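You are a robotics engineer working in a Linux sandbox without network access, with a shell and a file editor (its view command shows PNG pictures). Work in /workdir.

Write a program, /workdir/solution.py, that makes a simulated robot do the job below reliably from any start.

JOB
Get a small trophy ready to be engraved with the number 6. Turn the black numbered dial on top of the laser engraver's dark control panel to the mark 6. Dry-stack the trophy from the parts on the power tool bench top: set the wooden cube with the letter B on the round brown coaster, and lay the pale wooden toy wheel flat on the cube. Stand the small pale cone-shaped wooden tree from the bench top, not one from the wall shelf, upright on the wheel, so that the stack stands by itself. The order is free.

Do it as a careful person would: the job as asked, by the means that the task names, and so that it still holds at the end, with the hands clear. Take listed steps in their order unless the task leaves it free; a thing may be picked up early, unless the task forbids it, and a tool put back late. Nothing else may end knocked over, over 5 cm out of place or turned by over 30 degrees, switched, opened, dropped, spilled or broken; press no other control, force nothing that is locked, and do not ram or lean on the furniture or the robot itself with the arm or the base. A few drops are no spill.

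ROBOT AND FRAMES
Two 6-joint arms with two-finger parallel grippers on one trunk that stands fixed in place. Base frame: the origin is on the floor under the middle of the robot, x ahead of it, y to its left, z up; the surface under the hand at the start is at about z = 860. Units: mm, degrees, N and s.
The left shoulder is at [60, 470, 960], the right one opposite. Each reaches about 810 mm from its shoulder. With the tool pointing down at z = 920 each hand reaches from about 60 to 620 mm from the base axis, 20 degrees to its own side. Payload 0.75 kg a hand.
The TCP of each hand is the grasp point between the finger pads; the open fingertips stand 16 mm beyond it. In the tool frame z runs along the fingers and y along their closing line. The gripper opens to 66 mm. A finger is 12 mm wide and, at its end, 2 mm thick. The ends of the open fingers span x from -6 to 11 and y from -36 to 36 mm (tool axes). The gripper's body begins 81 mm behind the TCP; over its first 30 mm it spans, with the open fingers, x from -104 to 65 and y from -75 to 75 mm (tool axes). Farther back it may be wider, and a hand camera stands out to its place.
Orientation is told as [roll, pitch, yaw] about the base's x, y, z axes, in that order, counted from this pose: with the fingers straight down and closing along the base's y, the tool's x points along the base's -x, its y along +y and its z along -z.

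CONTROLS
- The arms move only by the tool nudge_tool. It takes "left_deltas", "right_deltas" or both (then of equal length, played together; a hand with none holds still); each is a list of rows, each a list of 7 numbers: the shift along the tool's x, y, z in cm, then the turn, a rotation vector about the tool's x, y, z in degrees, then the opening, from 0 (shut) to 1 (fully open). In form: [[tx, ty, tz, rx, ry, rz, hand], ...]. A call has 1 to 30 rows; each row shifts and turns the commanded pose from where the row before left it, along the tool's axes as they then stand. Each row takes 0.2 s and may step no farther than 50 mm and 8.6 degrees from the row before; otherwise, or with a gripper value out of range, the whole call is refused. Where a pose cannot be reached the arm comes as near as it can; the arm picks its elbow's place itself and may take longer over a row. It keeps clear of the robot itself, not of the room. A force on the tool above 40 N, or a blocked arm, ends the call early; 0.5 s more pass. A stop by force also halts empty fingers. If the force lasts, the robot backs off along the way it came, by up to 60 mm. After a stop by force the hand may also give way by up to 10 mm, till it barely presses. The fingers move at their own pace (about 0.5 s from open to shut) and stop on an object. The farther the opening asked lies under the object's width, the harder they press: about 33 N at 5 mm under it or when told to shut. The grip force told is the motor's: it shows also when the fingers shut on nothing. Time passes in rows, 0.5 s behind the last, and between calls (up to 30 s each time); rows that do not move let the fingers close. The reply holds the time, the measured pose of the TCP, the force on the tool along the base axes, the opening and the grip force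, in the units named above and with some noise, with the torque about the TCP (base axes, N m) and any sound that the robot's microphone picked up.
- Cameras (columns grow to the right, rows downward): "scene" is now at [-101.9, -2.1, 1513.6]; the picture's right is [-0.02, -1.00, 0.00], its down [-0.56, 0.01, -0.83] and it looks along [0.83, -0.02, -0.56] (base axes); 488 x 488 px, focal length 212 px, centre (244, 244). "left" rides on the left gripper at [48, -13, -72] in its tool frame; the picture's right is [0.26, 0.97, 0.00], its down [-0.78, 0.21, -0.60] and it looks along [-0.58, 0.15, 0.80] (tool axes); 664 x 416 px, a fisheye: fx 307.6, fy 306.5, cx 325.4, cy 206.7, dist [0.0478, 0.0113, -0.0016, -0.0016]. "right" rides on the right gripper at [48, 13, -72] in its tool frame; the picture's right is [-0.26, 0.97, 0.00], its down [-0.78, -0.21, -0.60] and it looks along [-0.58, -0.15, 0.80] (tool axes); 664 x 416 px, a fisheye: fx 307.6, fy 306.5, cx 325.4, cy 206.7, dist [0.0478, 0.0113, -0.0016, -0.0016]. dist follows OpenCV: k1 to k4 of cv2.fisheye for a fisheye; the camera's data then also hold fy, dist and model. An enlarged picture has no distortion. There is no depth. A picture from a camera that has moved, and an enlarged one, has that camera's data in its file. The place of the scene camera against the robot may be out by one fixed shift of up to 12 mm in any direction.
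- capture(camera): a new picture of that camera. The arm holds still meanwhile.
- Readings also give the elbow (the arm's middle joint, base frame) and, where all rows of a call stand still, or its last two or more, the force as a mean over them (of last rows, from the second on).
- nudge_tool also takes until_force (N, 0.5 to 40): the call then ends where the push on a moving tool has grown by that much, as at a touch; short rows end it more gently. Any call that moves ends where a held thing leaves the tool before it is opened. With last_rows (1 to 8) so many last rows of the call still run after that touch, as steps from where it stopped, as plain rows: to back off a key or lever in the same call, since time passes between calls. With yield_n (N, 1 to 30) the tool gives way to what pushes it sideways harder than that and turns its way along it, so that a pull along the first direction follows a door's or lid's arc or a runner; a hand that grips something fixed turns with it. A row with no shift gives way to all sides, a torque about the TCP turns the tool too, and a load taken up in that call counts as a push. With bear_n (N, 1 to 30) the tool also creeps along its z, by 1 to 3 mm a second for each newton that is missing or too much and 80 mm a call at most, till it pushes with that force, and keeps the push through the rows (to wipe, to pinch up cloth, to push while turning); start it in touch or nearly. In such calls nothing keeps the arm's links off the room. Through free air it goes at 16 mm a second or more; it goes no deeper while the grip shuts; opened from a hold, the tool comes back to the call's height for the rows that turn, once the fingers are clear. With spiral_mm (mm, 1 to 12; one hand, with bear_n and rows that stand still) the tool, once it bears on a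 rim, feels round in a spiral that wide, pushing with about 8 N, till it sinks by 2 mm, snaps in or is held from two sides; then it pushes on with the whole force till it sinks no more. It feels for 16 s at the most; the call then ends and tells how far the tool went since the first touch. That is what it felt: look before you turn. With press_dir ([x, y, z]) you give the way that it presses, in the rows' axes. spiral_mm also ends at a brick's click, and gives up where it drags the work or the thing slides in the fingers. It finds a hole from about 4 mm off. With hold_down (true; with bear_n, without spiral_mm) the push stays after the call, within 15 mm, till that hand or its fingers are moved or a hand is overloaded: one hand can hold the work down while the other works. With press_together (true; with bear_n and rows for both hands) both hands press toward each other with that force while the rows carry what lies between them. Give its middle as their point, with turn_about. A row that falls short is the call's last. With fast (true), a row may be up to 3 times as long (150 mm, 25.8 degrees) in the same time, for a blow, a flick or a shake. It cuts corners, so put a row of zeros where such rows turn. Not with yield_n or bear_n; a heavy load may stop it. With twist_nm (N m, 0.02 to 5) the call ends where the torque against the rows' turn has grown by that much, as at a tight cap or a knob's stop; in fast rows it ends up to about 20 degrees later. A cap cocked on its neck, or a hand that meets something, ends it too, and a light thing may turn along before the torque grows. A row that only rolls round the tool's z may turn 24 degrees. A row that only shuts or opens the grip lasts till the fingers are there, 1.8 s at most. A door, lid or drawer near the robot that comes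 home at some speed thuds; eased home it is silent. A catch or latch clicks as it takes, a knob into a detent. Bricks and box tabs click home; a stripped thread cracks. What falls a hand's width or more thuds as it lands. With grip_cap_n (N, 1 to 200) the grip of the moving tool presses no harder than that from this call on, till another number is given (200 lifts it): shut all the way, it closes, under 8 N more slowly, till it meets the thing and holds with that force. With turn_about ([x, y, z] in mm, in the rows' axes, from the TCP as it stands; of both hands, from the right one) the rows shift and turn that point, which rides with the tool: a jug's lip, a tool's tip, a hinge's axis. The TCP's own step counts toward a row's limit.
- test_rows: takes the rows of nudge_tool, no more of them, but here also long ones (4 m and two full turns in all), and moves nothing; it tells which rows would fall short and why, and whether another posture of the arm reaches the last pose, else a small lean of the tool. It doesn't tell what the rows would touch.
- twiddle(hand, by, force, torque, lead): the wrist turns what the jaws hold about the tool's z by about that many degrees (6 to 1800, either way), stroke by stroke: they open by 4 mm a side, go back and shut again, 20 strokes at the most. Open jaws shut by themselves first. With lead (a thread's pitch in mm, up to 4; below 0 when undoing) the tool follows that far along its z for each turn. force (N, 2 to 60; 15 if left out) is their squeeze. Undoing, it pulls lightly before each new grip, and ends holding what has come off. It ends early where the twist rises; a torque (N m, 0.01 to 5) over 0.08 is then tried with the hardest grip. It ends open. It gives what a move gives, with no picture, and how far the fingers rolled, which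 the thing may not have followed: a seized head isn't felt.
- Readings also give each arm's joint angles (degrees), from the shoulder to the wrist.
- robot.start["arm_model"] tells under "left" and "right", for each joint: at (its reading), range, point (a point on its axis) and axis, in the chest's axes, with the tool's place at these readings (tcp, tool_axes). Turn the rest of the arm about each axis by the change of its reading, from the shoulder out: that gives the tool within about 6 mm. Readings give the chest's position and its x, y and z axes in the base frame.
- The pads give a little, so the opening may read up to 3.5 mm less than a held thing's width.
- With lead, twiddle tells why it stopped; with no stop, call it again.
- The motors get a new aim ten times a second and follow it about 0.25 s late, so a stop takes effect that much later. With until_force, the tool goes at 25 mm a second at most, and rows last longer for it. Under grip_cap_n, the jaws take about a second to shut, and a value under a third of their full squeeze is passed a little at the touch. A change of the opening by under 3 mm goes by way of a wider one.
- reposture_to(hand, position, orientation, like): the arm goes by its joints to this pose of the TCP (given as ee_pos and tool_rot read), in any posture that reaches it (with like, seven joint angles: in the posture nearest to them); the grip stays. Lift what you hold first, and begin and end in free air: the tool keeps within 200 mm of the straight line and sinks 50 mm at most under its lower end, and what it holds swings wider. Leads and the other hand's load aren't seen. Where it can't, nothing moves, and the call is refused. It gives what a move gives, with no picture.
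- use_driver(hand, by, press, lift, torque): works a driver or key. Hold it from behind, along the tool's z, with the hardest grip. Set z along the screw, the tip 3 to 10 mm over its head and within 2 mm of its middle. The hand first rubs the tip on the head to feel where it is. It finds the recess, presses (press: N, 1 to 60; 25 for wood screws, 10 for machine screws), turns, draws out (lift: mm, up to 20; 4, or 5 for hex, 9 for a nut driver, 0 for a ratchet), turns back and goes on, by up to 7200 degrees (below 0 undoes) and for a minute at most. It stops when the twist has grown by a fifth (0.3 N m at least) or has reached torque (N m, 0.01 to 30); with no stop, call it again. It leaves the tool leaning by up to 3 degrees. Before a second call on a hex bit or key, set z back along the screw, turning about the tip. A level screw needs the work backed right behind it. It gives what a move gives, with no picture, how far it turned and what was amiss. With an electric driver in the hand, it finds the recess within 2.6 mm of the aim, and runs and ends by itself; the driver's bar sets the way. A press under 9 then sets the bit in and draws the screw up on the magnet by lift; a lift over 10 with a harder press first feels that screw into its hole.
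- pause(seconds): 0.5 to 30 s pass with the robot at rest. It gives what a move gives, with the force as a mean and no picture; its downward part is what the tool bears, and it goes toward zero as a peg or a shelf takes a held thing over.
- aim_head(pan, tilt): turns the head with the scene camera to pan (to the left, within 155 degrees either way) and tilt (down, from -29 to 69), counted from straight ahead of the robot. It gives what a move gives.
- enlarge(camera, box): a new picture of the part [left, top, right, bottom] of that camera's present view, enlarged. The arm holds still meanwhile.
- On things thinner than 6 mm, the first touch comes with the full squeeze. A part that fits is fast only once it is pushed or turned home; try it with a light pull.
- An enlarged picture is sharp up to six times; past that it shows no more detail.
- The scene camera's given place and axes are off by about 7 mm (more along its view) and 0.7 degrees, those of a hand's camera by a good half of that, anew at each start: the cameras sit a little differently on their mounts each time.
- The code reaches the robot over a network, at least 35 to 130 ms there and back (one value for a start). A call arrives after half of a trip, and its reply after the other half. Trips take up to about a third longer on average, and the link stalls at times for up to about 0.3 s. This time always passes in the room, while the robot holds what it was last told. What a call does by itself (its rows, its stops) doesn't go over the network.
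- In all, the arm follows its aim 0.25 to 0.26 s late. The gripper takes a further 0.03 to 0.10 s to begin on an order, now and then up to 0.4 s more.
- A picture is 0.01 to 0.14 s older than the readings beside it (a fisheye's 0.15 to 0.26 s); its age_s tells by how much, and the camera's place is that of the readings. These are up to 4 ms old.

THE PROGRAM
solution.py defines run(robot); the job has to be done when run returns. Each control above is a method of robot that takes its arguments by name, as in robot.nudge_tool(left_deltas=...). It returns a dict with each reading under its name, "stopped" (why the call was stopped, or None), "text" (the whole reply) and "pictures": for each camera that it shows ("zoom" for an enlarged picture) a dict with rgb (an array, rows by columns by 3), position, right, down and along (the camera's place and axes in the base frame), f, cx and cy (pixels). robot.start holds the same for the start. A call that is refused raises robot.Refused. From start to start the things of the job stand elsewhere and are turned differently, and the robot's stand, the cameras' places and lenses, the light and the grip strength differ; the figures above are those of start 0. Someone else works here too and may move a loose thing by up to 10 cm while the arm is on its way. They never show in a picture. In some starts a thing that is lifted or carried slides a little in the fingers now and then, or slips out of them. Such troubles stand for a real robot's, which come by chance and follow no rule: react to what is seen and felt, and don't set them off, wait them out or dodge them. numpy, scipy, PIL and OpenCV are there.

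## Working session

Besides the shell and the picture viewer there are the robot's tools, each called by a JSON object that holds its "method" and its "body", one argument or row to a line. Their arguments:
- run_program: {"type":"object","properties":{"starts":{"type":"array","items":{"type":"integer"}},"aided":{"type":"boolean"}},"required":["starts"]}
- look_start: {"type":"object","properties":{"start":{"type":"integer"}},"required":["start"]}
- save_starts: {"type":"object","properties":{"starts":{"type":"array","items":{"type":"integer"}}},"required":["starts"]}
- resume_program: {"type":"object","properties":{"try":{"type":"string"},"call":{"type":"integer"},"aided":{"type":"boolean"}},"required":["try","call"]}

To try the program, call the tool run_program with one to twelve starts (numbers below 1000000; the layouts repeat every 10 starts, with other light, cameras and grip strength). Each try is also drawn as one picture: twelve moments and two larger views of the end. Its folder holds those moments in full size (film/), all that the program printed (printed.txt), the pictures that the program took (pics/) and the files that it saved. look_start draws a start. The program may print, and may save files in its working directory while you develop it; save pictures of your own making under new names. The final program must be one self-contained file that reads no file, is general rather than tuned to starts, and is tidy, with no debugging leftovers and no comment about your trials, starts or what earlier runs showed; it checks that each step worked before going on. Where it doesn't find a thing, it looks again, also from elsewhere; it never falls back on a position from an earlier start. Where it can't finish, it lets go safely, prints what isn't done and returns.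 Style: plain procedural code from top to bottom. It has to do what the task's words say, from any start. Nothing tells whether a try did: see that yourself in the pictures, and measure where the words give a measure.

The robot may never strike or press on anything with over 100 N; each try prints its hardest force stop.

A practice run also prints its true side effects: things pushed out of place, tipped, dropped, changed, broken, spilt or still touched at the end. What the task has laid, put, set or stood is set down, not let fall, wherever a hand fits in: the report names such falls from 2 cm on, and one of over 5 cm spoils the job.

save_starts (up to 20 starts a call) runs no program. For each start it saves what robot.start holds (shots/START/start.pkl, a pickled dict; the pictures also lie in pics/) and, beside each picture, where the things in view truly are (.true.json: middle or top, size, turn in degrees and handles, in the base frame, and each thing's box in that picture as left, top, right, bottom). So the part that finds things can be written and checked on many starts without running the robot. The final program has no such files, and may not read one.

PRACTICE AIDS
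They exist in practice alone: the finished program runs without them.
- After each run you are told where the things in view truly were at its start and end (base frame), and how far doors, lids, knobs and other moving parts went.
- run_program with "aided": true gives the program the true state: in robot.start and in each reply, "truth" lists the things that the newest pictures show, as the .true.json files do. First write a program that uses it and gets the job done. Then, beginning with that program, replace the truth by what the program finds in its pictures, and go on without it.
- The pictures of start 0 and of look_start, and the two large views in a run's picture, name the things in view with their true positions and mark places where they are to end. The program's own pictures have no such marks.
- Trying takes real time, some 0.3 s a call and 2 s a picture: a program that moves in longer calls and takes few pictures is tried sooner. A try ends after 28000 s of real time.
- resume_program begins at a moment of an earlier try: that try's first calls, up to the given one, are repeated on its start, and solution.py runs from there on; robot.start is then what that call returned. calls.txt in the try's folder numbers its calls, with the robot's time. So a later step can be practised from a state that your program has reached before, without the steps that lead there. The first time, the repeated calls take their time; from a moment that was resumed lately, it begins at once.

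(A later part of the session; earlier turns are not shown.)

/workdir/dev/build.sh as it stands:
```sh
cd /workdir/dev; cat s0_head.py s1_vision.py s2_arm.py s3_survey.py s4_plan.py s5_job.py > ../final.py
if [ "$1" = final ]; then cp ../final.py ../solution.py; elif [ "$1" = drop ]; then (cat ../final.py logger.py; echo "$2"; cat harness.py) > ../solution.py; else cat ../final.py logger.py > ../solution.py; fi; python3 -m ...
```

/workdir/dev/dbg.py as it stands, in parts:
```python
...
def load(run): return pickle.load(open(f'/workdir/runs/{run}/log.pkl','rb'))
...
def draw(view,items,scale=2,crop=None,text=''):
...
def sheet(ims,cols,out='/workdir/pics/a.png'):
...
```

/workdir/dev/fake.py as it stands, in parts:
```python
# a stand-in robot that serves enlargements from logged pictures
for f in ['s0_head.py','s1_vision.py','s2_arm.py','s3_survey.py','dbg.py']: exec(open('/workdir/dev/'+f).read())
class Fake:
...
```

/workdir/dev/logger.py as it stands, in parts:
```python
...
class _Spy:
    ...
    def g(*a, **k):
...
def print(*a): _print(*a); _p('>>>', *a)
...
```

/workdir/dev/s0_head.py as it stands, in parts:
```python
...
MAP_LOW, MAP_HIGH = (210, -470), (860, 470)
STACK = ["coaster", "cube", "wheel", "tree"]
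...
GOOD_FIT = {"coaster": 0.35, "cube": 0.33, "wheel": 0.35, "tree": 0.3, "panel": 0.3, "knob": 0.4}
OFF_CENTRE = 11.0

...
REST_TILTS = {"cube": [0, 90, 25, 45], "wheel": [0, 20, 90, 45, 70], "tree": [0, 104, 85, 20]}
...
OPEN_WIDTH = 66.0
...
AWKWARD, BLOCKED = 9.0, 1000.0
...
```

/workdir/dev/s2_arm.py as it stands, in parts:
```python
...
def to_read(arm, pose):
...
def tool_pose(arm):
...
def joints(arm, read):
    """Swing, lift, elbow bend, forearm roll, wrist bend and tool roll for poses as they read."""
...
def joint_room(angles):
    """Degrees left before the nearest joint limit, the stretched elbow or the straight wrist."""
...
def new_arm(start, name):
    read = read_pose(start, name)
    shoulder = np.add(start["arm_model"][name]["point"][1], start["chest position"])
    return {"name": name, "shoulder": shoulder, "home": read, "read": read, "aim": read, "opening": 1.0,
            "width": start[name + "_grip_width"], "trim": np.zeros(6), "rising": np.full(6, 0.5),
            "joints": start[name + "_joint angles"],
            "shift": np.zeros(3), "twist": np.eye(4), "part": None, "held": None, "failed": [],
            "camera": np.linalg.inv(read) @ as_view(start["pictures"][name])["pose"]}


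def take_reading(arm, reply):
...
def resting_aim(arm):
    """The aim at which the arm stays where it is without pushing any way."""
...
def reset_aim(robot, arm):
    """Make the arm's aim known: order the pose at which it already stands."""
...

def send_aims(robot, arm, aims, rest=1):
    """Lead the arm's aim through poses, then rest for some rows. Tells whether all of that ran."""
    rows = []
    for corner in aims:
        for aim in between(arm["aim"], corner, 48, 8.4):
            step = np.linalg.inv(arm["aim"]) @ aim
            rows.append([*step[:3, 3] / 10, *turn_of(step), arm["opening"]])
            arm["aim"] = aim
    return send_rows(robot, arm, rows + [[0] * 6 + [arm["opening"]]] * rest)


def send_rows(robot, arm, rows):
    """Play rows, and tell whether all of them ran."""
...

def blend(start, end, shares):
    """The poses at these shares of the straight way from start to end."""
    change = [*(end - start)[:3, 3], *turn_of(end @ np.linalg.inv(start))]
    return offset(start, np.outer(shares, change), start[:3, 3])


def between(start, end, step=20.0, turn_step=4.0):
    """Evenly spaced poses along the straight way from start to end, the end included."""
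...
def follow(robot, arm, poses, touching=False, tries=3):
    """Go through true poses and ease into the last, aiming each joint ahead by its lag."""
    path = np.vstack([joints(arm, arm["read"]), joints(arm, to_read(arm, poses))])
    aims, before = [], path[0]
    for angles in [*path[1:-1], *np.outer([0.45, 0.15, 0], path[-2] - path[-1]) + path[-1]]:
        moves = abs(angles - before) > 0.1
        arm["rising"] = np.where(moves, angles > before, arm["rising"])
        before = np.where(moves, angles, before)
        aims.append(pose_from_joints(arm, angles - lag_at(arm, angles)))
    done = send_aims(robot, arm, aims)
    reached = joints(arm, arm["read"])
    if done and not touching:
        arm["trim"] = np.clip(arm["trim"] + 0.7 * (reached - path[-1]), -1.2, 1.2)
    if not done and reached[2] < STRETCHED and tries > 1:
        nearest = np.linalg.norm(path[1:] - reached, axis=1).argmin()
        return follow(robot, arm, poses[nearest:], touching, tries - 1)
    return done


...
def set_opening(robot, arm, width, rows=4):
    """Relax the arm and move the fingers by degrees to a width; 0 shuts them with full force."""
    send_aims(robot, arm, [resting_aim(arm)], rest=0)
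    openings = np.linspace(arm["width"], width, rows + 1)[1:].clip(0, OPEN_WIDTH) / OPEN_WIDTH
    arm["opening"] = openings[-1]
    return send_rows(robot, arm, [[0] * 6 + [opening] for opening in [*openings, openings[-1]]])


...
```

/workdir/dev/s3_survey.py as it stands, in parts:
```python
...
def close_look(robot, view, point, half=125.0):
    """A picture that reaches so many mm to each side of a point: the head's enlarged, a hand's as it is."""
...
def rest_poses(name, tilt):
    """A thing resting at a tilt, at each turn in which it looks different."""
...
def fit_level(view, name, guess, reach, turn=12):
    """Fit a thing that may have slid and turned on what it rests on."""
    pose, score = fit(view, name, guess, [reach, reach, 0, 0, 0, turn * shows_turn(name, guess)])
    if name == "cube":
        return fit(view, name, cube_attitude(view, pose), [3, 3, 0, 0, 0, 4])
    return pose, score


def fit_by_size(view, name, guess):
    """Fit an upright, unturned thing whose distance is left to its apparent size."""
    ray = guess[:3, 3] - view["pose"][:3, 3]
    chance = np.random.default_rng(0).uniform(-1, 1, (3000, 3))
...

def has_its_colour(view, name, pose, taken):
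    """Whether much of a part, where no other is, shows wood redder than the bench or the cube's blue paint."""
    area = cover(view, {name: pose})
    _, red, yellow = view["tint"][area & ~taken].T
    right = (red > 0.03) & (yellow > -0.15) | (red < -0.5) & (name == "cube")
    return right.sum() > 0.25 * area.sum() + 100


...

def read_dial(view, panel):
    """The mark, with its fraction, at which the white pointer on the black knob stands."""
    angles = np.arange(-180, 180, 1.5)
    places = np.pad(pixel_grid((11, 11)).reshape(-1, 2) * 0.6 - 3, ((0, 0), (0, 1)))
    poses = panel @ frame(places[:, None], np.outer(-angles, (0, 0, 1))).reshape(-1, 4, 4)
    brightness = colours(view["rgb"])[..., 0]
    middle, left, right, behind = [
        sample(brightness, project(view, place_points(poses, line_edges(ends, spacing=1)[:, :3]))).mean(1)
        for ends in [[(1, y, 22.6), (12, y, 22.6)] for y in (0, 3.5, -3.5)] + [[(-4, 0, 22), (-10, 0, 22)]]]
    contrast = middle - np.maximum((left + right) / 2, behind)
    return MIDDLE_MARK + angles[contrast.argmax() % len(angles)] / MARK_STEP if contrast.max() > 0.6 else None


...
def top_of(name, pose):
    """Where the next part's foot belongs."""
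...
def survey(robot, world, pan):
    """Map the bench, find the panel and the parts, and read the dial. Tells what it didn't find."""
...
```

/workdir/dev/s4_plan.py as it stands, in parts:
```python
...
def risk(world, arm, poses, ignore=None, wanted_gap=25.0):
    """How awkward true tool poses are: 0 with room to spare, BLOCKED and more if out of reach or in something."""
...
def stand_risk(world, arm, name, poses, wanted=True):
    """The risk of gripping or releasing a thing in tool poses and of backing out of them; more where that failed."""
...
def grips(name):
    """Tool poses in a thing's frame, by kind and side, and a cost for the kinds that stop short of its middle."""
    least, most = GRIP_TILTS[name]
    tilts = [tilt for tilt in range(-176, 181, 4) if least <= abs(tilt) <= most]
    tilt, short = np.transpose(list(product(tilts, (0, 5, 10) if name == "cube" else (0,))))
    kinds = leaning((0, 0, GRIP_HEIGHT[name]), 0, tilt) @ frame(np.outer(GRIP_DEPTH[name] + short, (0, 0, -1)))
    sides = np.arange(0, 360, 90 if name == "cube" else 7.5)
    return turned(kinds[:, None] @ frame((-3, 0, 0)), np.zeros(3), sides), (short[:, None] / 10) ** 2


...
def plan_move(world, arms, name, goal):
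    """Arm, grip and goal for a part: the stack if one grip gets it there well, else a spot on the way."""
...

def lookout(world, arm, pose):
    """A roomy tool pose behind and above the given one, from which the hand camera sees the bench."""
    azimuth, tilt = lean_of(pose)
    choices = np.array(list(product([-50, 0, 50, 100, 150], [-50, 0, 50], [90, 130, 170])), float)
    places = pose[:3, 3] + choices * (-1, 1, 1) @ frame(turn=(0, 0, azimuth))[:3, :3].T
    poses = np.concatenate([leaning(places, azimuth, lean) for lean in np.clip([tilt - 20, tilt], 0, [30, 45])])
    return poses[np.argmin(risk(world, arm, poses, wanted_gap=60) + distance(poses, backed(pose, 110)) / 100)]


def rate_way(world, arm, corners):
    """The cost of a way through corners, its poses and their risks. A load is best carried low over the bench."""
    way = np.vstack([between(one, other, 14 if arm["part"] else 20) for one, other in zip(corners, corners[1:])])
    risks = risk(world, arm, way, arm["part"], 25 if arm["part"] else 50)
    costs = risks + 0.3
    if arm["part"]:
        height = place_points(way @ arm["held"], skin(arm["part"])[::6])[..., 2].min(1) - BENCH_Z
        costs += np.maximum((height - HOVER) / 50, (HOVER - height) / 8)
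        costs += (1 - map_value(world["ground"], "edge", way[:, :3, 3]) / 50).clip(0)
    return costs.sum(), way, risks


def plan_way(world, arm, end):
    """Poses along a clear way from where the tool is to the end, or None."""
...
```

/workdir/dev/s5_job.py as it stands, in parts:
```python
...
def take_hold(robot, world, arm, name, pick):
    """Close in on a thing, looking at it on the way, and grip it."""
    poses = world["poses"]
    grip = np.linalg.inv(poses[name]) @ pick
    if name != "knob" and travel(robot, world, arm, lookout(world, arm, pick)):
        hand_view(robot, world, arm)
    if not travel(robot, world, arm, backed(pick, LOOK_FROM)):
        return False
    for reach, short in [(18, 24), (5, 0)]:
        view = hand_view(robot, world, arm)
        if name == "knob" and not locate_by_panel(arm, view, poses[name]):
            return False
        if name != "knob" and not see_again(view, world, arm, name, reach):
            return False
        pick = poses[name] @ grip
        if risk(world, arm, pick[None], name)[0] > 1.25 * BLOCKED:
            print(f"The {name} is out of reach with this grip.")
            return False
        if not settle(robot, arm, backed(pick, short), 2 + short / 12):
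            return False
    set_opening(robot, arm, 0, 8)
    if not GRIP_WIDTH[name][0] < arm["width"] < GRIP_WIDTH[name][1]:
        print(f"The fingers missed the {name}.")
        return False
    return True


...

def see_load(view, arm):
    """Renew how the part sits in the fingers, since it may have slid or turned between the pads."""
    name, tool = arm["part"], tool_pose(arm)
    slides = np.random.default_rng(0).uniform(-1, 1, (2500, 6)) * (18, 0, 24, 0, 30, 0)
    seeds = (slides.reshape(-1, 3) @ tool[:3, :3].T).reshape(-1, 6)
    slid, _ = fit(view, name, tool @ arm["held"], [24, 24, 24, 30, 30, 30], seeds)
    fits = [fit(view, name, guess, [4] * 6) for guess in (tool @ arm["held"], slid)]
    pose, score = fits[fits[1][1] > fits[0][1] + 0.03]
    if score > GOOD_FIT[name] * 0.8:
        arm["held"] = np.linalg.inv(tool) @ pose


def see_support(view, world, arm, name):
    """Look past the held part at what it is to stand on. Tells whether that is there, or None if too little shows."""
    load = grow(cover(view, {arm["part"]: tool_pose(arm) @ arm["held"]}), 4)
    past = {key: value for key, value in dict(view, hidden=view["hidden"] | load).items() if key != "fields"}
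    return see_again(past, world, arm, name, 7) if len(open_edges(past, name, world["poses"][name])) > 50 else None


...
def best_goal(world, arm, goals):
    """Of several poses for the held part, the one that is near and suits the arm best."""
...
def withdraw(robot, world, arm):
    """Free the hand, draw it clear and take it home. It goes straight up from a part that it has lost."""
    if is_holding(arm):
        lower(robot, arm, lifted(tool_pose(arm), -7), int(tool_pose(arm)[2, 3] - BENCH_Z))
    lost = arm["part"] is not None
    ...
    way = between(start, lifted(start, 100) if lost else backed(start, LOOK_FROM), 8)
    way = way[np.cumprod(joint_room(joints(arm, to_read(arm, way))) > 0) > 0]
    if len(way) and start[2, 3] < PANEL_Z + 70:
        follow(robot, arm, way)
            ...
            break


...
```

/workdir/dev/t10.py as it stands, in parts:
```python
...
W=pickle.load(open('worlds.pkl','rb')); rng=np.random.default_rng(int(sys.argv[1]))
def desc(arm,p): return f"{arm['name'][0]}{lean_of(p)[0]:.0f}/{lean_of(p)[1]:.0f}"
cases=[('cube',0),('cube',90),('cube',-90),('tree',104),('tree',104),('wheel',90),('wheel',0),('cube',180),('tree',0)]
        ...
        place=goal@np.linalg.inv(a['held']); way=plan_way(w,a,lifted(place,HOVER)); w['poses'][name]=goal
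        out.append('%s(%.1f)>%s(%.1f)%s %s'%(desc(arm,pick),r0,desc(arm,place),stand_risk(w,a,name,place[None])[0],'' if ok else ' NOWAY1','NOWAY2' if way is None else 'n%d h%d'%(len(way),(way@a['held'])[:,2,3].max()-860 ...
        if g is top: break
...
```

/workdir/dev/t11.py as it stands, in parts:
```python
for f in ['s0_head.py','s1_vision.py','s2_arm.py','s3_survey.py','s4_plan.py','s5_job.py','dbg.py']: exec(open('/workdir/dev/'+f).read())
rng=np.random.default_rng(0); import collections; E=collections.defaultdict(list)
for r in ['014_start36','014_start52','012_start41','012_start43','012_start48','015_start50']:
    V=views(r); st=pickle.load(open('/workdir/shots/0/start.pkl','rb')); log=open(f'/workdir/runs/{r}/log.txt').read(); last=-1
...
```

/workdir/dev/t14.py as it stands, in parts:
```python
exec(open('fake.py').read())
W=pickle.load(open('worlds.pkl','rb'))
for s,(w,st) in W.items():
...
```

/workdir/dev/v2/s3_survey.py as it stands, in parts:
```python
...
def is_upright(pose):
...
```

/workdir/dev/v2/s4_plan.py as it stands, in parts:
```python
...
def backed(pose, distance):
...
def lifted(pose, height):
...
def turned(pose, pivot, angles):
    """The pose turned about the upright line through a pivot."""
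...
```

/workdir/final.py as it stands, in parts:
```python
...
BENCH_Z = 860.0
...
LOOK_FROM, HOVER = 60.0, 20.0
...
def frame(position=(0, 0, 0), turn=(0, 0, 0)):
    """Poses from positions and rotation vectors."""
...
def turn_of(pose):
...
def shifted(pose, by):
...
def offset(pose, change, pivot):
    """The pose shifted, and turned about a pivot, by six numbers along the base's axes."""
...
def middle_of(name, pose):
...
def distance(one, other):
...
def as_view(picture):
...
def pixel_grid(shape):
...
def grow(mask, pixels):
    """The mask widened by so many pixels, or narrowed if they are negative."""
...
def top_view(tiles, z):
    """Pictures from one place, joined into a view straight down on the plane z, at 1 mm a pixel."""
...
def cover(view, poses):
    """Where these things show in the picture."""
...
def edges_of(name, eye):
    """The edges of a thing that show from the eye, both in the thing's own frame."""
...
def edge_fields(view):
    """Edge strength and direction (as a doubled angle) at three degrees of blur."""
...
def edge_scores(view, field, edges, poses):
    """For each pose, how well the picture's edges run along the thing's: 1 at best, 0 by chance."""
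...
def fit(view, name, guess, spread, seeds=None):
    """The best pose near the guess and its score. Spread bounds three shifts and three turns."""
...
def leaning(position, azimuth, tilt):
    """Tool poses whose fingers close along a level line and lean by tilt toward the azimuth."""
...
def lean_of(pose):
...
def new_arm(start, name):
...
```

```bash
cd /workdir/dev && python3 - <<'E'
def sub(f,a,b):
    s=open(f).read(); assert s.count(a)==1,(f,a,s.count(a)); open(f,'w').write(s.replace(a,b))
# ---- arm: one sender, and notice of calls that end early
s=open('s2_arm.py').read()
i,j=s.index('def send_aims'),s.index('def blend')
s=s[:i]+'''def send_aims(robot, arm, corners, openings):
    """Lead the arm's aim through poses, then the fingers through openings. Tells whether all of that ran."""
    aims = np.vstack([between(one, other, 48, 8.4) for one, other in zip([arm["aim"], *corners], corners)])
    openings = [arm["opening"]] * len(aims) + list(openings)
    aims = np.stack([arm["aim"], *aims, *[aims[-1]] * (len(openings) - len(aims))])
    steps = np.linalg.inv(aims[:-1]) @ aims[1:]
    rows = np.column_stack([steps[:, :3, 3] / 10, turn_of(steps), openings]).round(6)
    for first in range(0, len(rows), 30):
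        reply = robot.nudge_tool(**{arm["name"] + "_deltas": rows[first:first + 30].tolist()})
        take_reading(arm, reply)
        arm["aim"], arm["opening"] = aims[:first + 31][-1], openings[:first + 30][-1]
        if reply["stopped"] or "out of reach" in reply["text"] or distance(arm["aim"], arm["read"]) > 70:
            print(f"The {arm['name']} arm did not get through its move: {reply['stopped'] or 'out of reach'}")
            reset_aim(robot, arm)
            return False
    return True


'''+s[j:]
open('s2_arm.py','w').write(s)
sub('s2_arm.py','done = send_aims(robot, arm, aims)','done = send_aims(robot, arm, aims, [arm["opening"]])')
sub('s2_arm.py','''    send_aims(robot, arm, [resting_aim(arm)], rest=0)
    openings = np.linspace(arm["width"], width, rows + 1)[1:].clip(0, OPEN_WIDTH) / OPEN_WIDTH
    arm["opening"] = openings[-1]
    return send_rows(robot, arm, [[0] * 6 + [opening] for opening in [*openings, openings[-1]]])
''','''    send_aims(robot, arm, [resting_aim(arm)], [])
    openings = np.linspace(arm["width"], width, rows + 1)[1:].clip(0, OPEN_WIDTH) / OPEN_WIDTH
    arm["opening"] = openings[0]
    return send_aims(robot, arm, [arm["aim"]], [*openings[1:], openings[-1]])
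''')
sub('s2_arm.py','"part": None, "held": None, "failed": [],','"target": None, "part": None, "held": None, "failed": [],')
# ---- plan: joint jumps, the cube's third closing line
sub('s4_plan.py','''    risks = risk(world, arm, way, arm["part"], 25 if arm["part"] else 50)
    costs = risks + 0.3
''','''    swings = abs(np.diff(joints(arm, to_read(arm, np.stack([corners[0], *way]))), axis=0)).max(1)
    risks = risk(world, arm, way, arm["part"], 25 if arm["part"] else 50) + 3 * BLOCKED * (swings > 25)
    costs = risks + 0.3 + (swings.clip(0, 25) / 12) ** 4
''')
sub('s4_plan.py','''    sides = np.arange(0, 360, 90 if name == "cube" else 7.5)
    return turned(kinds[:, None] @ frame((-3, 0, 0)), np.zeros(3), sides), (short[:, None] / 10) ** 2
''','''    if name == "cube":
        # A cube that lies on its side may also be pinched between its top and its foot.
        endwise = offset(lifted(kinds, -2), np.outer(90 * np.sign(tilt + 1), np.eye(6)[3]), np.array([0, 0, 20]))
        near = abs(tilt) < 92
        kinds, short = np.concatenate([kinds, endwise[near]]), np.concatenate([short, short[near]])
    sides = np.arange(0, 360, 90 if name == "cube" else 7.5)
    return turned(kinds[:, None] @ frame((-3, 0, 0)), np.zeros(3), sides), (short[:, None] / 10) ** 2
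''')
# ---- job
sub('s5_job.py','''    grip = np.linalg.inv(poses[name]) @ pick
''','''    grip, arm["target"] = np.linalg.inv(poses[name]) @ pick, name
''')
sub('s5_job.py','''    way = way[np.cumprod(joint_room(joints(arm, to_read(arm, way))) > 0) > 0]
''','''    risks = risk(world, arm, way, arm["target"])
    way = way[np.cumprod(risks <= max(BLOCKED, risks[0])) > 0]
''')
s=open('s5_job.py').read()
i,j=s.index('def see_load'),s.index('def see_support')
s=s[:i]+'''def see_load(view, arm):
    """Renew how the part sits in the fingers, since it may have slid or turned between the pads."""
    name, tool = arm["part"], tool_pose(arm)
    pose, score = fit(view, name, tool @ arm["held"], [4] * 6)
    for attempt in range(6):
        slides = np.random.default_rng(attempt).normal(size=(2500, 6)) * (7, 0, 9, 0, 14, 0)
        seeds = (slides.reshape(-1, 3) @ tool[:3, :3].T).reshape(-1, 6)
        slid, _ = fit(view, name, tool @ arm["held"], [24, 24, 24, 30, 30, 30], seeds)
        slid, slid_score = fit(view, name, slid, [4] * 6)
        if slid_score > score + 0.03:
            pose, score = slid, slid_score
        if score > SURE_FIT:
            break
    if score > GOOD_FIT[name] * 0.8:
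        arm["held"] = np.linalg.inv(tool) @ pose


'''+s[j:]
open('s5_job.py','w').write(s)
sub('s0_head.py','OFF_CENTRE = 11.0','SURE_FIT = 0.48\nOFF_CENTRE = 11.0')
# ---- survey
s=open('s3_survey.py').read()
i,j=s.index('def has_its_colour'),s.index('def read_dial')
s=s[:i]+'''def colour_share(top, name, pose, known):
    """How much of a part, where no other is, shows its wood, which is redder than the bench, or the cube's paint."""
    others = cover(top, {other: known[other] for other in STACK[1:] if other in known})
    bright, red, yellow = top["tint"][grow(cover(top, {name: pose}), -2) & ~others].T
    wood = (red > 0.03) & (yellow > -0.15) & (bright > -1.2) & ((red > 0.27) == (name == "coaster"))
    paint = (red < -0.2) & (yellow < -0.35) & (name == "cube")
    return (wood | paint).sum() / (len(red) + 150) if name in STACK else 1.0


def search(top, name, rests, known):
    """The five most likely places of a thing anywhere in a top view."""
    grid = np.pad(pixel_grid((26, 26)).reshape(-1, 2) * 5 - 62, ((0, 0), (0, 1)))
    found = []
    for x, y in product(*[np.arange(low + 80, high, 130) for low, high in zip(MAP_LOW, MAP_HIGH)]):
        options = []
        for pose in shifted(rests, (x, y, 0)):
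            edges = edges_of(name, np.linalg.solve(pose, top["pose"][:, 3])[:3])[::3]
            scores = edge_scores(top, edge_fields(top)[0], edges, shifted(pose, grid))
            options.append((scores.max(), shifted(pose, grid[scores.argmax()])))
        found += sorted(options, key=lambda option: -option[0])[:3]
    found.sort(key=lambda option: -option[0])
    return list(islice((pose for _, pose in found if colour_share(top, name, pose, known) > 0.3), 5))


def find(robot, view, top, name, known):
    """Search a camera's top view for a thing. Gives its pose and the close picture that confirms it."""
    best, found = GOOD_FIT[name], (None, None)
    for tilt in REST_TILTS.get(name, [0]):
        fits = [fit_level(top, name, guess, 7) for guess in search(top, name, rest_poses(name, tilt), known)]
        for guess, _ in sorted(fits, key=lambda option: -option[1])[:2]:
            close = close_look(robot, view, middle_of(name, guess))
            if name == "coaster":
                pose, score = fit_by_size(close, name, guess)
            elif name == "panel":
                pose, score = fit_level(close, name, guess, 4, 4)
            else:
                pose, score = fit_loose(close, name, guess, known["coaster"])
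            if score > best and (name == "coaster" or colour_share(top, name, pose, known) > 0.45):
                best, found = score, (pose, close)
                if is_upright(pose) or score > SURE_FIT + 0.04:
                    return found
    return found


'''+s[j:]
open('s3_survey.py','w').write(s)
E
cat >> fake.py <<'E'
import glob,json,os
def pic(path):
    j=json.load(open(path+'.json')); j['rgb']=cv2.imread(path+'.png')[...,::-1].copy(); return j
class Fake2(Fake):
    """The survey that ends with this call of a run."""
    def __init__(s,run,call):
        F=sorted(f[:-4] for f in glob.glob(f'/workdir/runs/{run}/pics/*.png') if int(os.path.basename(f)[:3])<=call)
        k=max(i for i,f in enumerate(F) if f.endswith('scene')); s.scene=pic(F[k]); s.Z=[as_view(pic(f)) for f in F[k:] if f.endswith(('scene','zoom'))]; s.n=0
E
cat /workdir/runs/015_start55/pics/005_zoom.json; echo
cat > t15.py <<'E'
exec(open('fake.py').read()); import time,sys
_f=fit_loose; _c=colour_share
def fit_loose(v,n,g,c):
    P,sc=_f(v,n,g,c); S.append(f'{n[:2]}{sc:.2f}'+('' if is_upright(P) else 'T')); return P,sc
for run,call,n in [('015_start55',138,2),('015_start50',213,2),('015_start50',238,2),('015_start51',144,2),('015_start58',45,1),('015_start55',64,1)]:
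    r=Fake2(run,call); w={'stack':[]}; S=[]; t=time.time()
    survey(r,w,0); S=[]; r=Fake2(run,call); miss=survey(r,w,0)
    print(run,call,miss,len(w['stack']),r.n,'%.0fs'%(time.time()-t),*S)
    for k in STACK[1:]:
        if k in w['poses']: p=w['poses'][k]; print('    ',k,middle_of(k,p).round(0),p[:3,2].round(2),'%.2f'%colour_share(w['ground'],k,p,{}))
E
python3 t15.py; python3 t5.py
```

```text
{"position": [-108.4, -0.1, 1499.8], "right": [-0.001, -1.0, 0.0], "down": [-0.67, 0.0007, -0.7423], "along": [0.7423, -0.0007, -0.67], "f": 826.4, "cx": -34.9, "cy": 184.7, "age_s": 0.041}
015_start55 138 [] 2 9 26s tr0.57 wh0.57
     cube [586. -40. 894.] [0. 0. 1.] 0.77
     wheel [395. -40. 867.] [0. 0. 1.] 0.93
     tree [ 426. -160.  895.] [-0.03  0.    1.  ] 0.89
015_start50 213 [] 2 9 28s tr0.54 wh0.57
     cube [448. -90. 894.] [0. 0. 1.] 0.74
     wheel [ 347. -108.  867.] [0. 0. 1.] 0.93
     tree [ 378. -229.  895.] [0. 0. 1.] 0.90
015_start50 238 [] 2 12 62s tr0.50 wh0.30T wh0.38T wh0.25T wh0.64T
     cube [448. -90. 894.] [0. 0. 1.] 0.74
     wheel [373. 120. 881.] [ 0.78 -0.    0.62] 0.48
     tree [ 378. -229.  895.] [0. 0. 1.] 0.90
015_start51 144 [] 2 9 24s tr0.53 wh0.56
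     cube [460.   1. 894.] [0. 0. 1.] 0.59
     wheel [344. -44. 867.] [0. 0. 1.] 0.93
     tree [ 378. -170.  895.] [0. 0. 1.] 0.90
015_start58 45 ['dial'] 0 5 13s
0 [] 9 13.9s 3.05 [[-8, -4, 0], [-7, -4, 0], [-5, -5, 0], [-8, -4, 0], [-9, -4, 0]] tr0.54 cu0.62 wh0.55
2 [] 9 16.3s 3.05 [[-7, -5, 0], [-6, -4, 0], [-4, -4, 0], [-6, -4, 0], [-10, -6, 0]] tr0.55 cu0.56 wh0.57
7 [] 9 15.5s 3.0 [[-7, -1, 0], [-10, -2, 0], [-11, -3, 0], [-10, -3, 0], [-7, -5, 0]] tr0.58 cu0.60 wh0.55
11 [] 9 14.9s 3.05 [[-6, -3, 0], [-5, -2, 0], [-1, -2, 0], [-6, -1, 0], [-11, 1, 0]] tr0.52 cu0.64 wh0.55
12 [] 9 14.8s 3.0 [[-1, 2, 0], [1, 1, 0], [4, 0, 0], [1, 2, 0], [-2, 2, 0]] tr0.55 cu0.51 wh0.55
13 [] 9 21.0s 2.95 [[7, 2, 0], [8, 3, 0], [10, 2, 0], [7, 3, 0], [3, 2, 0]] tr0.60 cu0.71 wh0.57
14 [] 9 18.7s 3.1 [[-3, -12, 0], [-4, -13, 0], [-4, -14, 0], [-6, -17, 0], [0, -15, 0]] tr0.54 cu0.54 wh0.54
15 [] 9 17.4s 3.0 [[7, 2, 0], [7, 3, 0], [9, 3, 0], [6, 3, 0], [4, 3, 0]] tr0.55 cu0.65 wh0.58
16 [] 9 16.3s 2.9 [[2, -4, 0], [2, -3, 0], [4, -3, 0], [1, -3, 0], [0, -3, 0]] tr0.55 cu0.67 wh0.56
17 [] 9 15.7s 3.05 [[-2, -12, 0], [-4, -11, 0], [-4, -11, 1], [-3, -12, 0], [-4, -14, 0]] tr0.53 cu0.66 wh0.56
18 [] 9 17.8s 2.95 [[2, 2, 0], [2, 2, 0], [2, 2, 0], [1, 1, 0], [3, 0, 0]] tr0.57 cu0.63 wh0.57
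19 [] 9 17.8s 3.0 [[-2, -5, 0], [-1, -5, 0], [3, -6, 0], [-2, -4, 0], [-10, -3, 0]] tr0.60 cu0.64 wh0.57Traceback (most recent call last):
  File "/workdir/dev/t15.py", line 10, in <module>
    if k in w['poses']: p=w['poses'][k]; print('    ',k,middle_of(k,p).round(0),p[:3,2].round(2),'%.2f'%colour_share(w['ground'],k,p,{}))
            ~^^^^^^^^^
KeyError: 'poses'
```

```bash
cd /workdir/dev && python3 - <<'E'
def sub(f,a,b):
    s=open(f).read(); assert s.count(a)==1,(f,a,s.count(a)); open(f,'w').write(s.replace(a,b))
sub('s3_survey.py','((red > 0.27) == (name == "coaster"))','((red < 0.27) | (name == "coaster"))')
s=open('fake.py').read(); i=s.index('class Fake2')
s=s[:i]+'''class Fake2(Fake):
    """The survey that ends with this call of a run."""
    def __init__(s,run,call):
        nth=sum('aim_head' in l for l in open(f'/workdir/runs/{run}/calls.txt').readlines()[:call])
        F=sorted((f[:-4] for f in glob.glob(f'/workdir/runs/{run}/pics/*.png') if f.endswith(('scene.png','zoom.png'))),key=lambda f:int(os.path.basename(f).split('_')[0]))
        K=[i for i,f in enumerate(F) if f.endswith('scene') and i+1<len(F) and F[i+1].endswith('zoom')]+[len(F)]
        s.scene=pic(F[K[nth-1]]); s.Z=[as_view(pic(f)) for f in F[K[nth-1]:K[nth]]]; s.n=0
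'''
open('fake.py','w').write(s)
sub('t15.py',"""    r=Fake2(run,call); w={'stack':[]}; S=[]; t=time.time()
    survey(r,w,0); S=[]; r=Fake2(run,call); miss=survey(r,w,0)
""","""    w={'stack':[]}; S=[]; survey(Fake2(run,13),w,0); t=time.time()
    if n>1: w['stack']=[w['stack'][0],top_of('coaster',w['stack'][0])]
    S=[]; r=Fake2(run,call); miss=survey(r,w,0); pickle.dump(w,open(f'w_{run[-2:]}_{call}.pkl','wb'))
""")
E
python3 t15.py
```

```text
015_start55 138 [] 2 13 29s tr0.54 wh0.17 wh0.09 wh0.45T wh0.45T wh0.68T
     cube [582. -40. 894.] [0. 0. 1.] 0.79
     wheel [720. -79. 884.] [-0.01 -0.99  0.14] 0.51
     tree [ 423. -159.  896.] [-0.03  0.    1.  ] 0.89
015_start50 213 [] 2 12 34s tr0.54 wh0.33T wh0.52T wh0.61T wh0.64T
     cube [447. -90. 894.] [0. 0. 1.] 0.74
     wheel [372. 120. 881.] [ 0.78 -0.    0.62] 0.48
     tree [ 377. -228.  895.] [0. 0. 1.] 0.90
015_start50 238 [] 2 10 30s tr0.53 wh0.63T wh0.55T
     cube [447. -90. 894.] [0. 0. 1.] 0.75
     wheel [ 663. -151.  884.] [ 0.01  0.97 -0.23] 0.62
     tree [ 377. -228.  895.] [0. 0. 1.] 0.90
015_start51 144 [] 2 10 30s tr0.52 wh0.08 wh0.64T
     cube [459.   2. 894.] [0. 0. 1.] 0.60
     wheel [668. -86. 884.] [-0.01 -0.99  0.15] 0.62
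     tree [ 377. -170.  895.] [0. 0. 1.] 0.89
015_start58 45 [] 1 9 16s tr0.52 cu0.59T wh0.56
     cube [518. 126. 880.] [ 0.96 -0.29  0.  ] 0.96
     wheel [342.   8. 867.] [0. 0. 1.] 0.93
     tree [ 372. -112.  895.] [0. 0. 1.] 0.90
015_start55 64 [] 1 9 15s tr0.53 cu0.55T wh0.57
     cube [509.  13. 880.] [-0.94  0.35 -0.  ] 0.73
     wheel [393. -40. 867.] [0. 0. 1.] 0.93
     tree [ 423. -159.  896.] [-0.03  0.    1.  ] 0.89
```

```bash
cd /workdir/dev; cat > t16.py <<'E'
exec(open('fake.py').read())
ims=[]
for f in ['w_55_138','w_50_213','w_50_238','w_51_144','w_58_45','w_55_64']:
    w=pickle.load(open(f+'.pkl','rb')); g=w['ground']
    for name in (['wheel'] if f[2:4] in('50','51') or f.endswith('138') else ['cube','wheel']):
        a=grow(cover(g,{name:w['poses'][name]}),-2); b,r,y=g['tint'][a].T
        print(f,name,a.sum(),*[np.percentile(v,[10,30,50,70,90]).round(2) for v in (b,r,y)])
        ims.append(draw({k:g[k] for k in ('rgb','pose','dist','focal','centre')},[(name,w['poses'][name])],2,240,f))
sheet(ims,4)
E
python3 t16.py
```

```text
w_55_138 wheel 953 [-0.83 -0.74 -0.66 -0.57 -0.46] [0.01 0.02 0.04 0.06 0.08] [-0.01  0.04  0.06  0.08  0.11]
w_50_213 wheel 744 [-1.01 -0.86 -0.63 -0.48 -0.41] [0.02 0.02 0.04 0.07 0.09] [0.06 0.08 0.11 0.2  0.28]
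w_50_238 wheel 931 [-1.02 -0.91 -0.81 -0.76 -0.74] [0.06 0.1  0.12 0.14 0.19] [-0.34 -0.12 -0.03  0.1   0.17]
w_51_144 wheel 902 [-0.86 -0.78 -0.7  -0.6  -0.48] [0.02 0.03 0.05 0.07 0.1 ] [-0.    0.04  0.06  0.09  0.12]
w_58_45 cube 3693 [-0.59 -0.46 -0.29 -0.12 -0.09] [0.12 0.13 0.14 0.15 0.17] [0.1  0.12 0.14 0.19 0.22]
w_58_45 wheel 2028 [-0.39 -0.16 -0.11 -0.06 -0.03] [0.08 0.1  0.11 0.12 0.14] [0.06 0.08 0.09 0.11 0.16]
w_55_64 cube 3530 [-0.82 -0.41 -0.17 -0.06 -0.03] [-0.46 -0.14  0.1   0.12  0.12] [-0.49 -0.24  0.08  0.1   0.11]
w_55_64 wheel 2087 [-0.4  -0.16 -0.09 -0.06 -0.02] [0.09 0.11 0.11 0.12 0.13] [0.06 0.08 0.09 0.1  0.14]
```

View /workdir/pics/a.png

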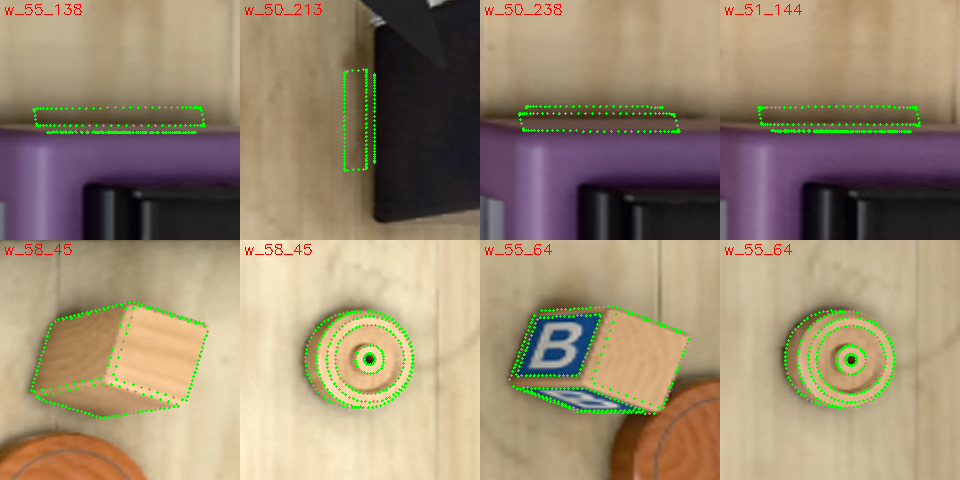

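```bash
cd /workdir/dev && python3 - <<'E'
def sub(f,a,b):
    s=open(f).read(); assert s.count(a)==1,(f,a,s.count(a)); open(f,'w').write(s.replace(a,b))
sub('s3_survey.py','''    wood = (red > 0.03) & (yellow > -0.15) & (bright > -1.2) & ((red < 0.27) | (name == "coaster"))
''','''    wood = red > 0.2 if name == "coaster" else (abs(red - 0.16) < 0.11) & (yellow > -0.1) & (bright > -0.75)
''')
sub('s3_survey.py','colour_share(top, name, pose, known) > 0.3), 5))','colour_share(top, name, pose, known) > 0.2), 5))')
sub('s3_survey.py','(name == "coaster" or colour_share(top, name, pose, known) > 0.45)','(is_upright(pose) or colour_share(top, name, pose, known) > 0.45)')
E
python3 t15.py
```

```text
015_start55 138 [] 2 12 29s tr0.54 wh0.17 wh0.45T wh0.45T wh0.52T
     cube [582. -40. 894.] [0. 0. 1.] 0.73
     wheel [553. -22. 898.] [-0.87  0.49  0.  ] 0.82
     tree [ 423. -159.  896.] [-0.03  0.    1.  ] 0.85
015_start50 213 ['wheel'] 2 9 37s tr0.54 wh0.14T
     cube [447. -90. 894.] [0. 0. 1.] 0.73
     tree [ 377. -228.  895.] [0. 0. 1.] 0.86
015_start50 238 ['wheel'] 2 9 45s tr0.53 wh0.21T
     cube [447. -90. 894.] [0. 0. 1.] 0.73
     tree [ 377. -228.  895.] [0. 0. 1.] 0.86
015_start51 144 ['wheel'] 2 8 47s tr0.52
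     cube [459.   2. 894.] [0. 0. 1.] 0.55
     tree [ 377. -170.  895.] [0. 0. 1.] 0.86
015_start58 45 [] 1 9 18s tr0.52 cu0.59T wh0.56
     cube [518. 126. 880.] [ 0.96 -0.29  0.  ] 0.96
     wheel [342.   8. 867.] [0. 0. 1.] 0.93
     tree [ 372. -112.  895.] [0. 0. 1.] 0.86
015_start55 64 [] 1 9 18s tr0.53 cu0.55T wh0.57
     cube [509.  13. 880.] [-0.94  0.35 -0.  ] 0.71
     wheel [393. -40. 867.] [0. 0. 1.] 0.92
     tree [ 423. -159.  896.] [-0.03  0.    1.  ] 0.85
```

```bash
cd /workdir/dev && cat > t17.py <<'E'
exec(open('fake.py').read()); exec(open('s4_plan.py').read()); exec(open('s5_job.py').read()); import time,sys,copy
st=pickle.load(open('worlds.pkl','rb'))[15][1]
def desc(arm,p): return f"{arm['name'][0]}{lean_of(p)[0]:.0f}/{lean_of(p)[1]:.0f}"
for f,name in [('w_55_138','wheel'),('w_58_45','cube'),('w_55_64','cube')]:
    w=pickle.load(open(f+'.pkl','rb')); arms=[new_arm(st,h) for h in('left','right')]; below=STACK[STACK.index(name)-1]; top=top_of(below,w['poses'][below]); out=[]; t=time.time()
    for k in range(4):
        arm,pick,g=plan_move(w,arms,name,top)
        if arm is None: out.append('NONE'); break
        lo=lookout(w,arm,pick); ok=plan_way(w,arm,lo) is not None and plan_way(w,dict(arm,read=lo),backed(pick,60)) is not None; r0=stand_risk(w,arm,name,pick[None])[0]
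        start=w['poses'].pop(name); a=dict(arm,part=name,held=np.linalg.inv(pick)@start,read=lifted(pick,16),width=44)
        goal=best_goal(w,a,turned(top,top[:3,3],np.arange(0,360,5))) if g is top else g
        place=goal@np.linalg.inv(a['held']); way=plan_way(w,a,lifted(place,HOVER)); w['poses'][name]=goal
        out.append('%s(%.1f)>%s(%.1f)%s %s'%(desc(arm,pick),r0,desc(arm,place),stand_risk(w,a,name,place[None])[0],'' if ok else ' NOWAY1','NOWAY2' if way is None else 'n%d h%d'%(len(way),(way@a['held'])[:,2,3].max()-860)))
        if g is top: break
    print(f,' | '.join(out),'%.0fs'%(time.time()-t),flush=True)
for run in ['014_start36','014_start52','012_start41','012_start43']:
    r=Fake2(run,9999); head=as_view(r.scene); tiles=[close_look(r,head,(500,y,BENCH_Z),275) for y in (-300,0,300)]; top=top_view(tiles,BENCH_Z)
    c,_=find(r,head,top,'coaster',{}); print(run,'coaster share',c is not None and colour_share(top,'coaster',frame((*c[:2,3],860)),{}))
E
python3 t17.py & python3 t11.py | tail -8; wait
```

```text
w_55_138 l151/-38(4.6)>l-30/52(1.8) NOWAY1 n47 h81 3s
w_58_45 r73/54(4.2)>r23/54(1.1) n18 h59 | l-67/-30(2.3)>l20/60(2.2) n33 h55 7s
w_55_64 l159/-26(3.5)>l-25/64(2.1) NOWAY1 n47 h60 3s
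014_start36 coaster share 0.6118905403528268
014_start52 coaster share 0.7754830113257828
012_start41 coaster share 0.7411089330719687
012_start43 coaster share 0.677277716794731
012_start41 86 wheel [-10.  -4. -19.] true 0.55 found 0.48 held [ 2. -3. 25.] err [-31.  -9. -18.]
012_start48 101 wheel [ 3. -5.  9.] true 0.54 found 0.48 held [ 8.  1. 21.] err [-39.   3.  29.]
012_start48 101 wheel [-1.  0. 13.] true 0.54 found 0.56 held [ 8.  1. 21.] err [-21.  -3.   5.]
015_start50 54 cube [  5.  10. -16.] true 0.73 found 0.54 held [ 17. -13.  27.] err [-5.  0.  3.]
015_start50 54 cube [ 4.  9. 21.] true 0.73 found 0.54 held [ 17. -13.  27.] err [ 3. -3.  3.]
cube 63 mm [0.11 0.51 0.82 7.25] deg [ 0.31  0.7   1.2  21.16]
wheel 33 mm [ 0.14  0.79 10.41 49.28] deg [ 0.37  0.66 21.98 32.12]
tree 30 mm [0.08 0.14 0.2  0.39] deg [0.   0.36 0.42 0.49]
```

```bash
cd /workdir/dev && python3 - <<'E'
def sub(f,a,b):
    s=open(f).read(); assert s.count(a)==1,(f,a,s.count(a)); open(f,'w').write(s.replace(a,b))
s=open('s4_plan.py').read()
i,j=s.index('def lookout'),s.index('def rate_way')
s=s[:i]+'''def swings(arm, one, other):
    """The most that any joint turns between true poses."""
    return abs(joints(arm, to_read(arm, one)) - joints(arm, to_read(arm, other))).max(-1)


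def lookout(world, arm, pose):
    """A roomy tool pose behind and above the given one, from which the hand camera sees the bench."""
    azimuth, tilt = lean_of(pose)
    choices = np.array(list(product([50, 0, -50, -100, -150], [-50, 0, 50], [90, 130, 170])), float)
    places = pose[:3, 3] + choices @ frame(turn=(0, 0, azimuth + 180 * (tilt < 0)))[:3, :3].T
    leans = np.clip([tilt - 20, tilt], min(tilt, 0), [30, 45])
    poses = np.concatenate([leaning(places, azimuth, lean) for lean in leans])
    costs = distance(poses, backed(pose, 110)) / 100 + (swings(arm, poses, pose) / 90) ** 2
    return poses[np.argmin(risk(world, arm, poses, wanted_gap=60) + costs)]


'''+s[j:]
open('s4_plan.py','w').write(s)
sub('s4_plan.py','''    swings = abs(np.diff(joints(arm, to_read(arm, np.stack([corners[0], *way]))), axis=0)).max(1)
    risks = risk(world, arm, way, arm["part"], 25 if arm["part"] else 50) + 3 * BLOCKED * (swings > 25)
    costs = risks + 0.3 + (swings.clip(0, 25) / 12) ** 4
''','''    steps = swings(arm, way, np.stack([corners[0], *way[:-1]]))
    risks = risk(world, arm, way, arm["part"], 25 if arm["part"] else 50) + 3 * BLOCKED * (steps > 25)
    costs = risks + 0.3 + (steps.clip(0, 25) / 12) ** 4
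''')
sub('s5_job.py','''    name, tool = arm["part"], tool_pose(arm)
    pose, score = fit(view, name, tool @ arm["held"], [4] * 6)
    for attempt in range(6):
        slides = np.random.default_rng(attempt).normal(size=(2500, 6)) * (7, 0, 9, 0, 14, 0)
        seeds = (slides.reshape(-1, 3) @ tool[:3, :3].T).reshape(-1, 6)
        slid, _ = fit(view, name, tool @ arm["held"], [24, 24, 24, 30, 30, 30], seeds)
        slid, slid_score = fit(view, name, slid, [4] * 6)
        if slid_score > score + 0.03:
            pose, score = slid, slid_score
''','''    name, tool = arm["part"], tool_pose(arm)
    known = tool @ arm["held"]
    pose, score = fit(view, name, known, [4] * 6)
    for attempt in range(6):
        slides = np.random.default_rng(attempt).normal(size=(2500, 6)) * (7, 0, 9, 0, 14, 0)
        seeds = (slides.reshape(-1, 3) @ tool[:3, :3].T).reshape(-1, 6)
        slid, _ = fit(view, name, known, [16, 16, 16, 30, 30, 30], seeds)
        slid, slid_score = fit(view, name, slid, [4] * 6)
        slid_score -= 0.03 + (np.linalg.norm(middle_of(name, slid) - middle_of(name, known)) / 70) ** 2
        if slid_score > score:
            pose, score = slid, slid_score
''')
E
python3 t17.py | head -3 & python3 t11.py | tail -8; wait
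```

```text
w_55_138 l151/-38(4.6)>l-30/52(1.8) n47 h81 3s
w_58_45 r73/54(4.2)>r23/54(1.1) n18 h59 | l-67/-30(2.3)>l20/60(2.2) n33 h55 5s
w_55_64 l159/-26(3.5)>l-25/64(2.1) n47 h60 3s
014_start52 125 wheel [ 7. 13. 20.] true 0.50 found 0.43 held [ 6. -6. 17.] err [ -1.  -2. -10.]
014_start52 125 wheel [-7. 13. 17.] true 0.50 found 0.24 held [ 6. -6. 17.] err [-12.  -0.   6.]
012_start41 47 cube [ -9.  10. -19.] true 0.62 found 0.58 held [13. -4. 29.] err [-3.  1.  5.]
012_start48 101 wheel [ 3. -5.  9.] true 0.54 found 0.29 held [ 8.  1. 21.] err [ 3. -0. -4.]
012_start48 101 wheel [-1.  0. 13.] true 0.54 found 0.56 held [ 8.  1. 21.] err [-22.  -3.   6.]
cube 63 mm [0.12 0.54 0.8  7.1 ] deg [ 0.39  0.72  1.05 12.07]
wheel 33 mm [ 0.1   0.79  8.31 22.66] deg [ 0.32  0.67 18.31 30.97]
tree 30 mm [0.1  0.16 0.21 0.24] deg [0.   0.35 0.4  0.49]Exception ignored on flushing sys.stdout:
BrokenPipeError: [Errno 32] Broken pipe
```

```bash
cd /workdir && sh dev/build.sh && cp final.py v4.py; grep -n "send_rows\|rest=" final.py; awk 'length>120{print FILENAME": "FNR}' final.py
```

```text
final.py: 83
final.py: 1183
```

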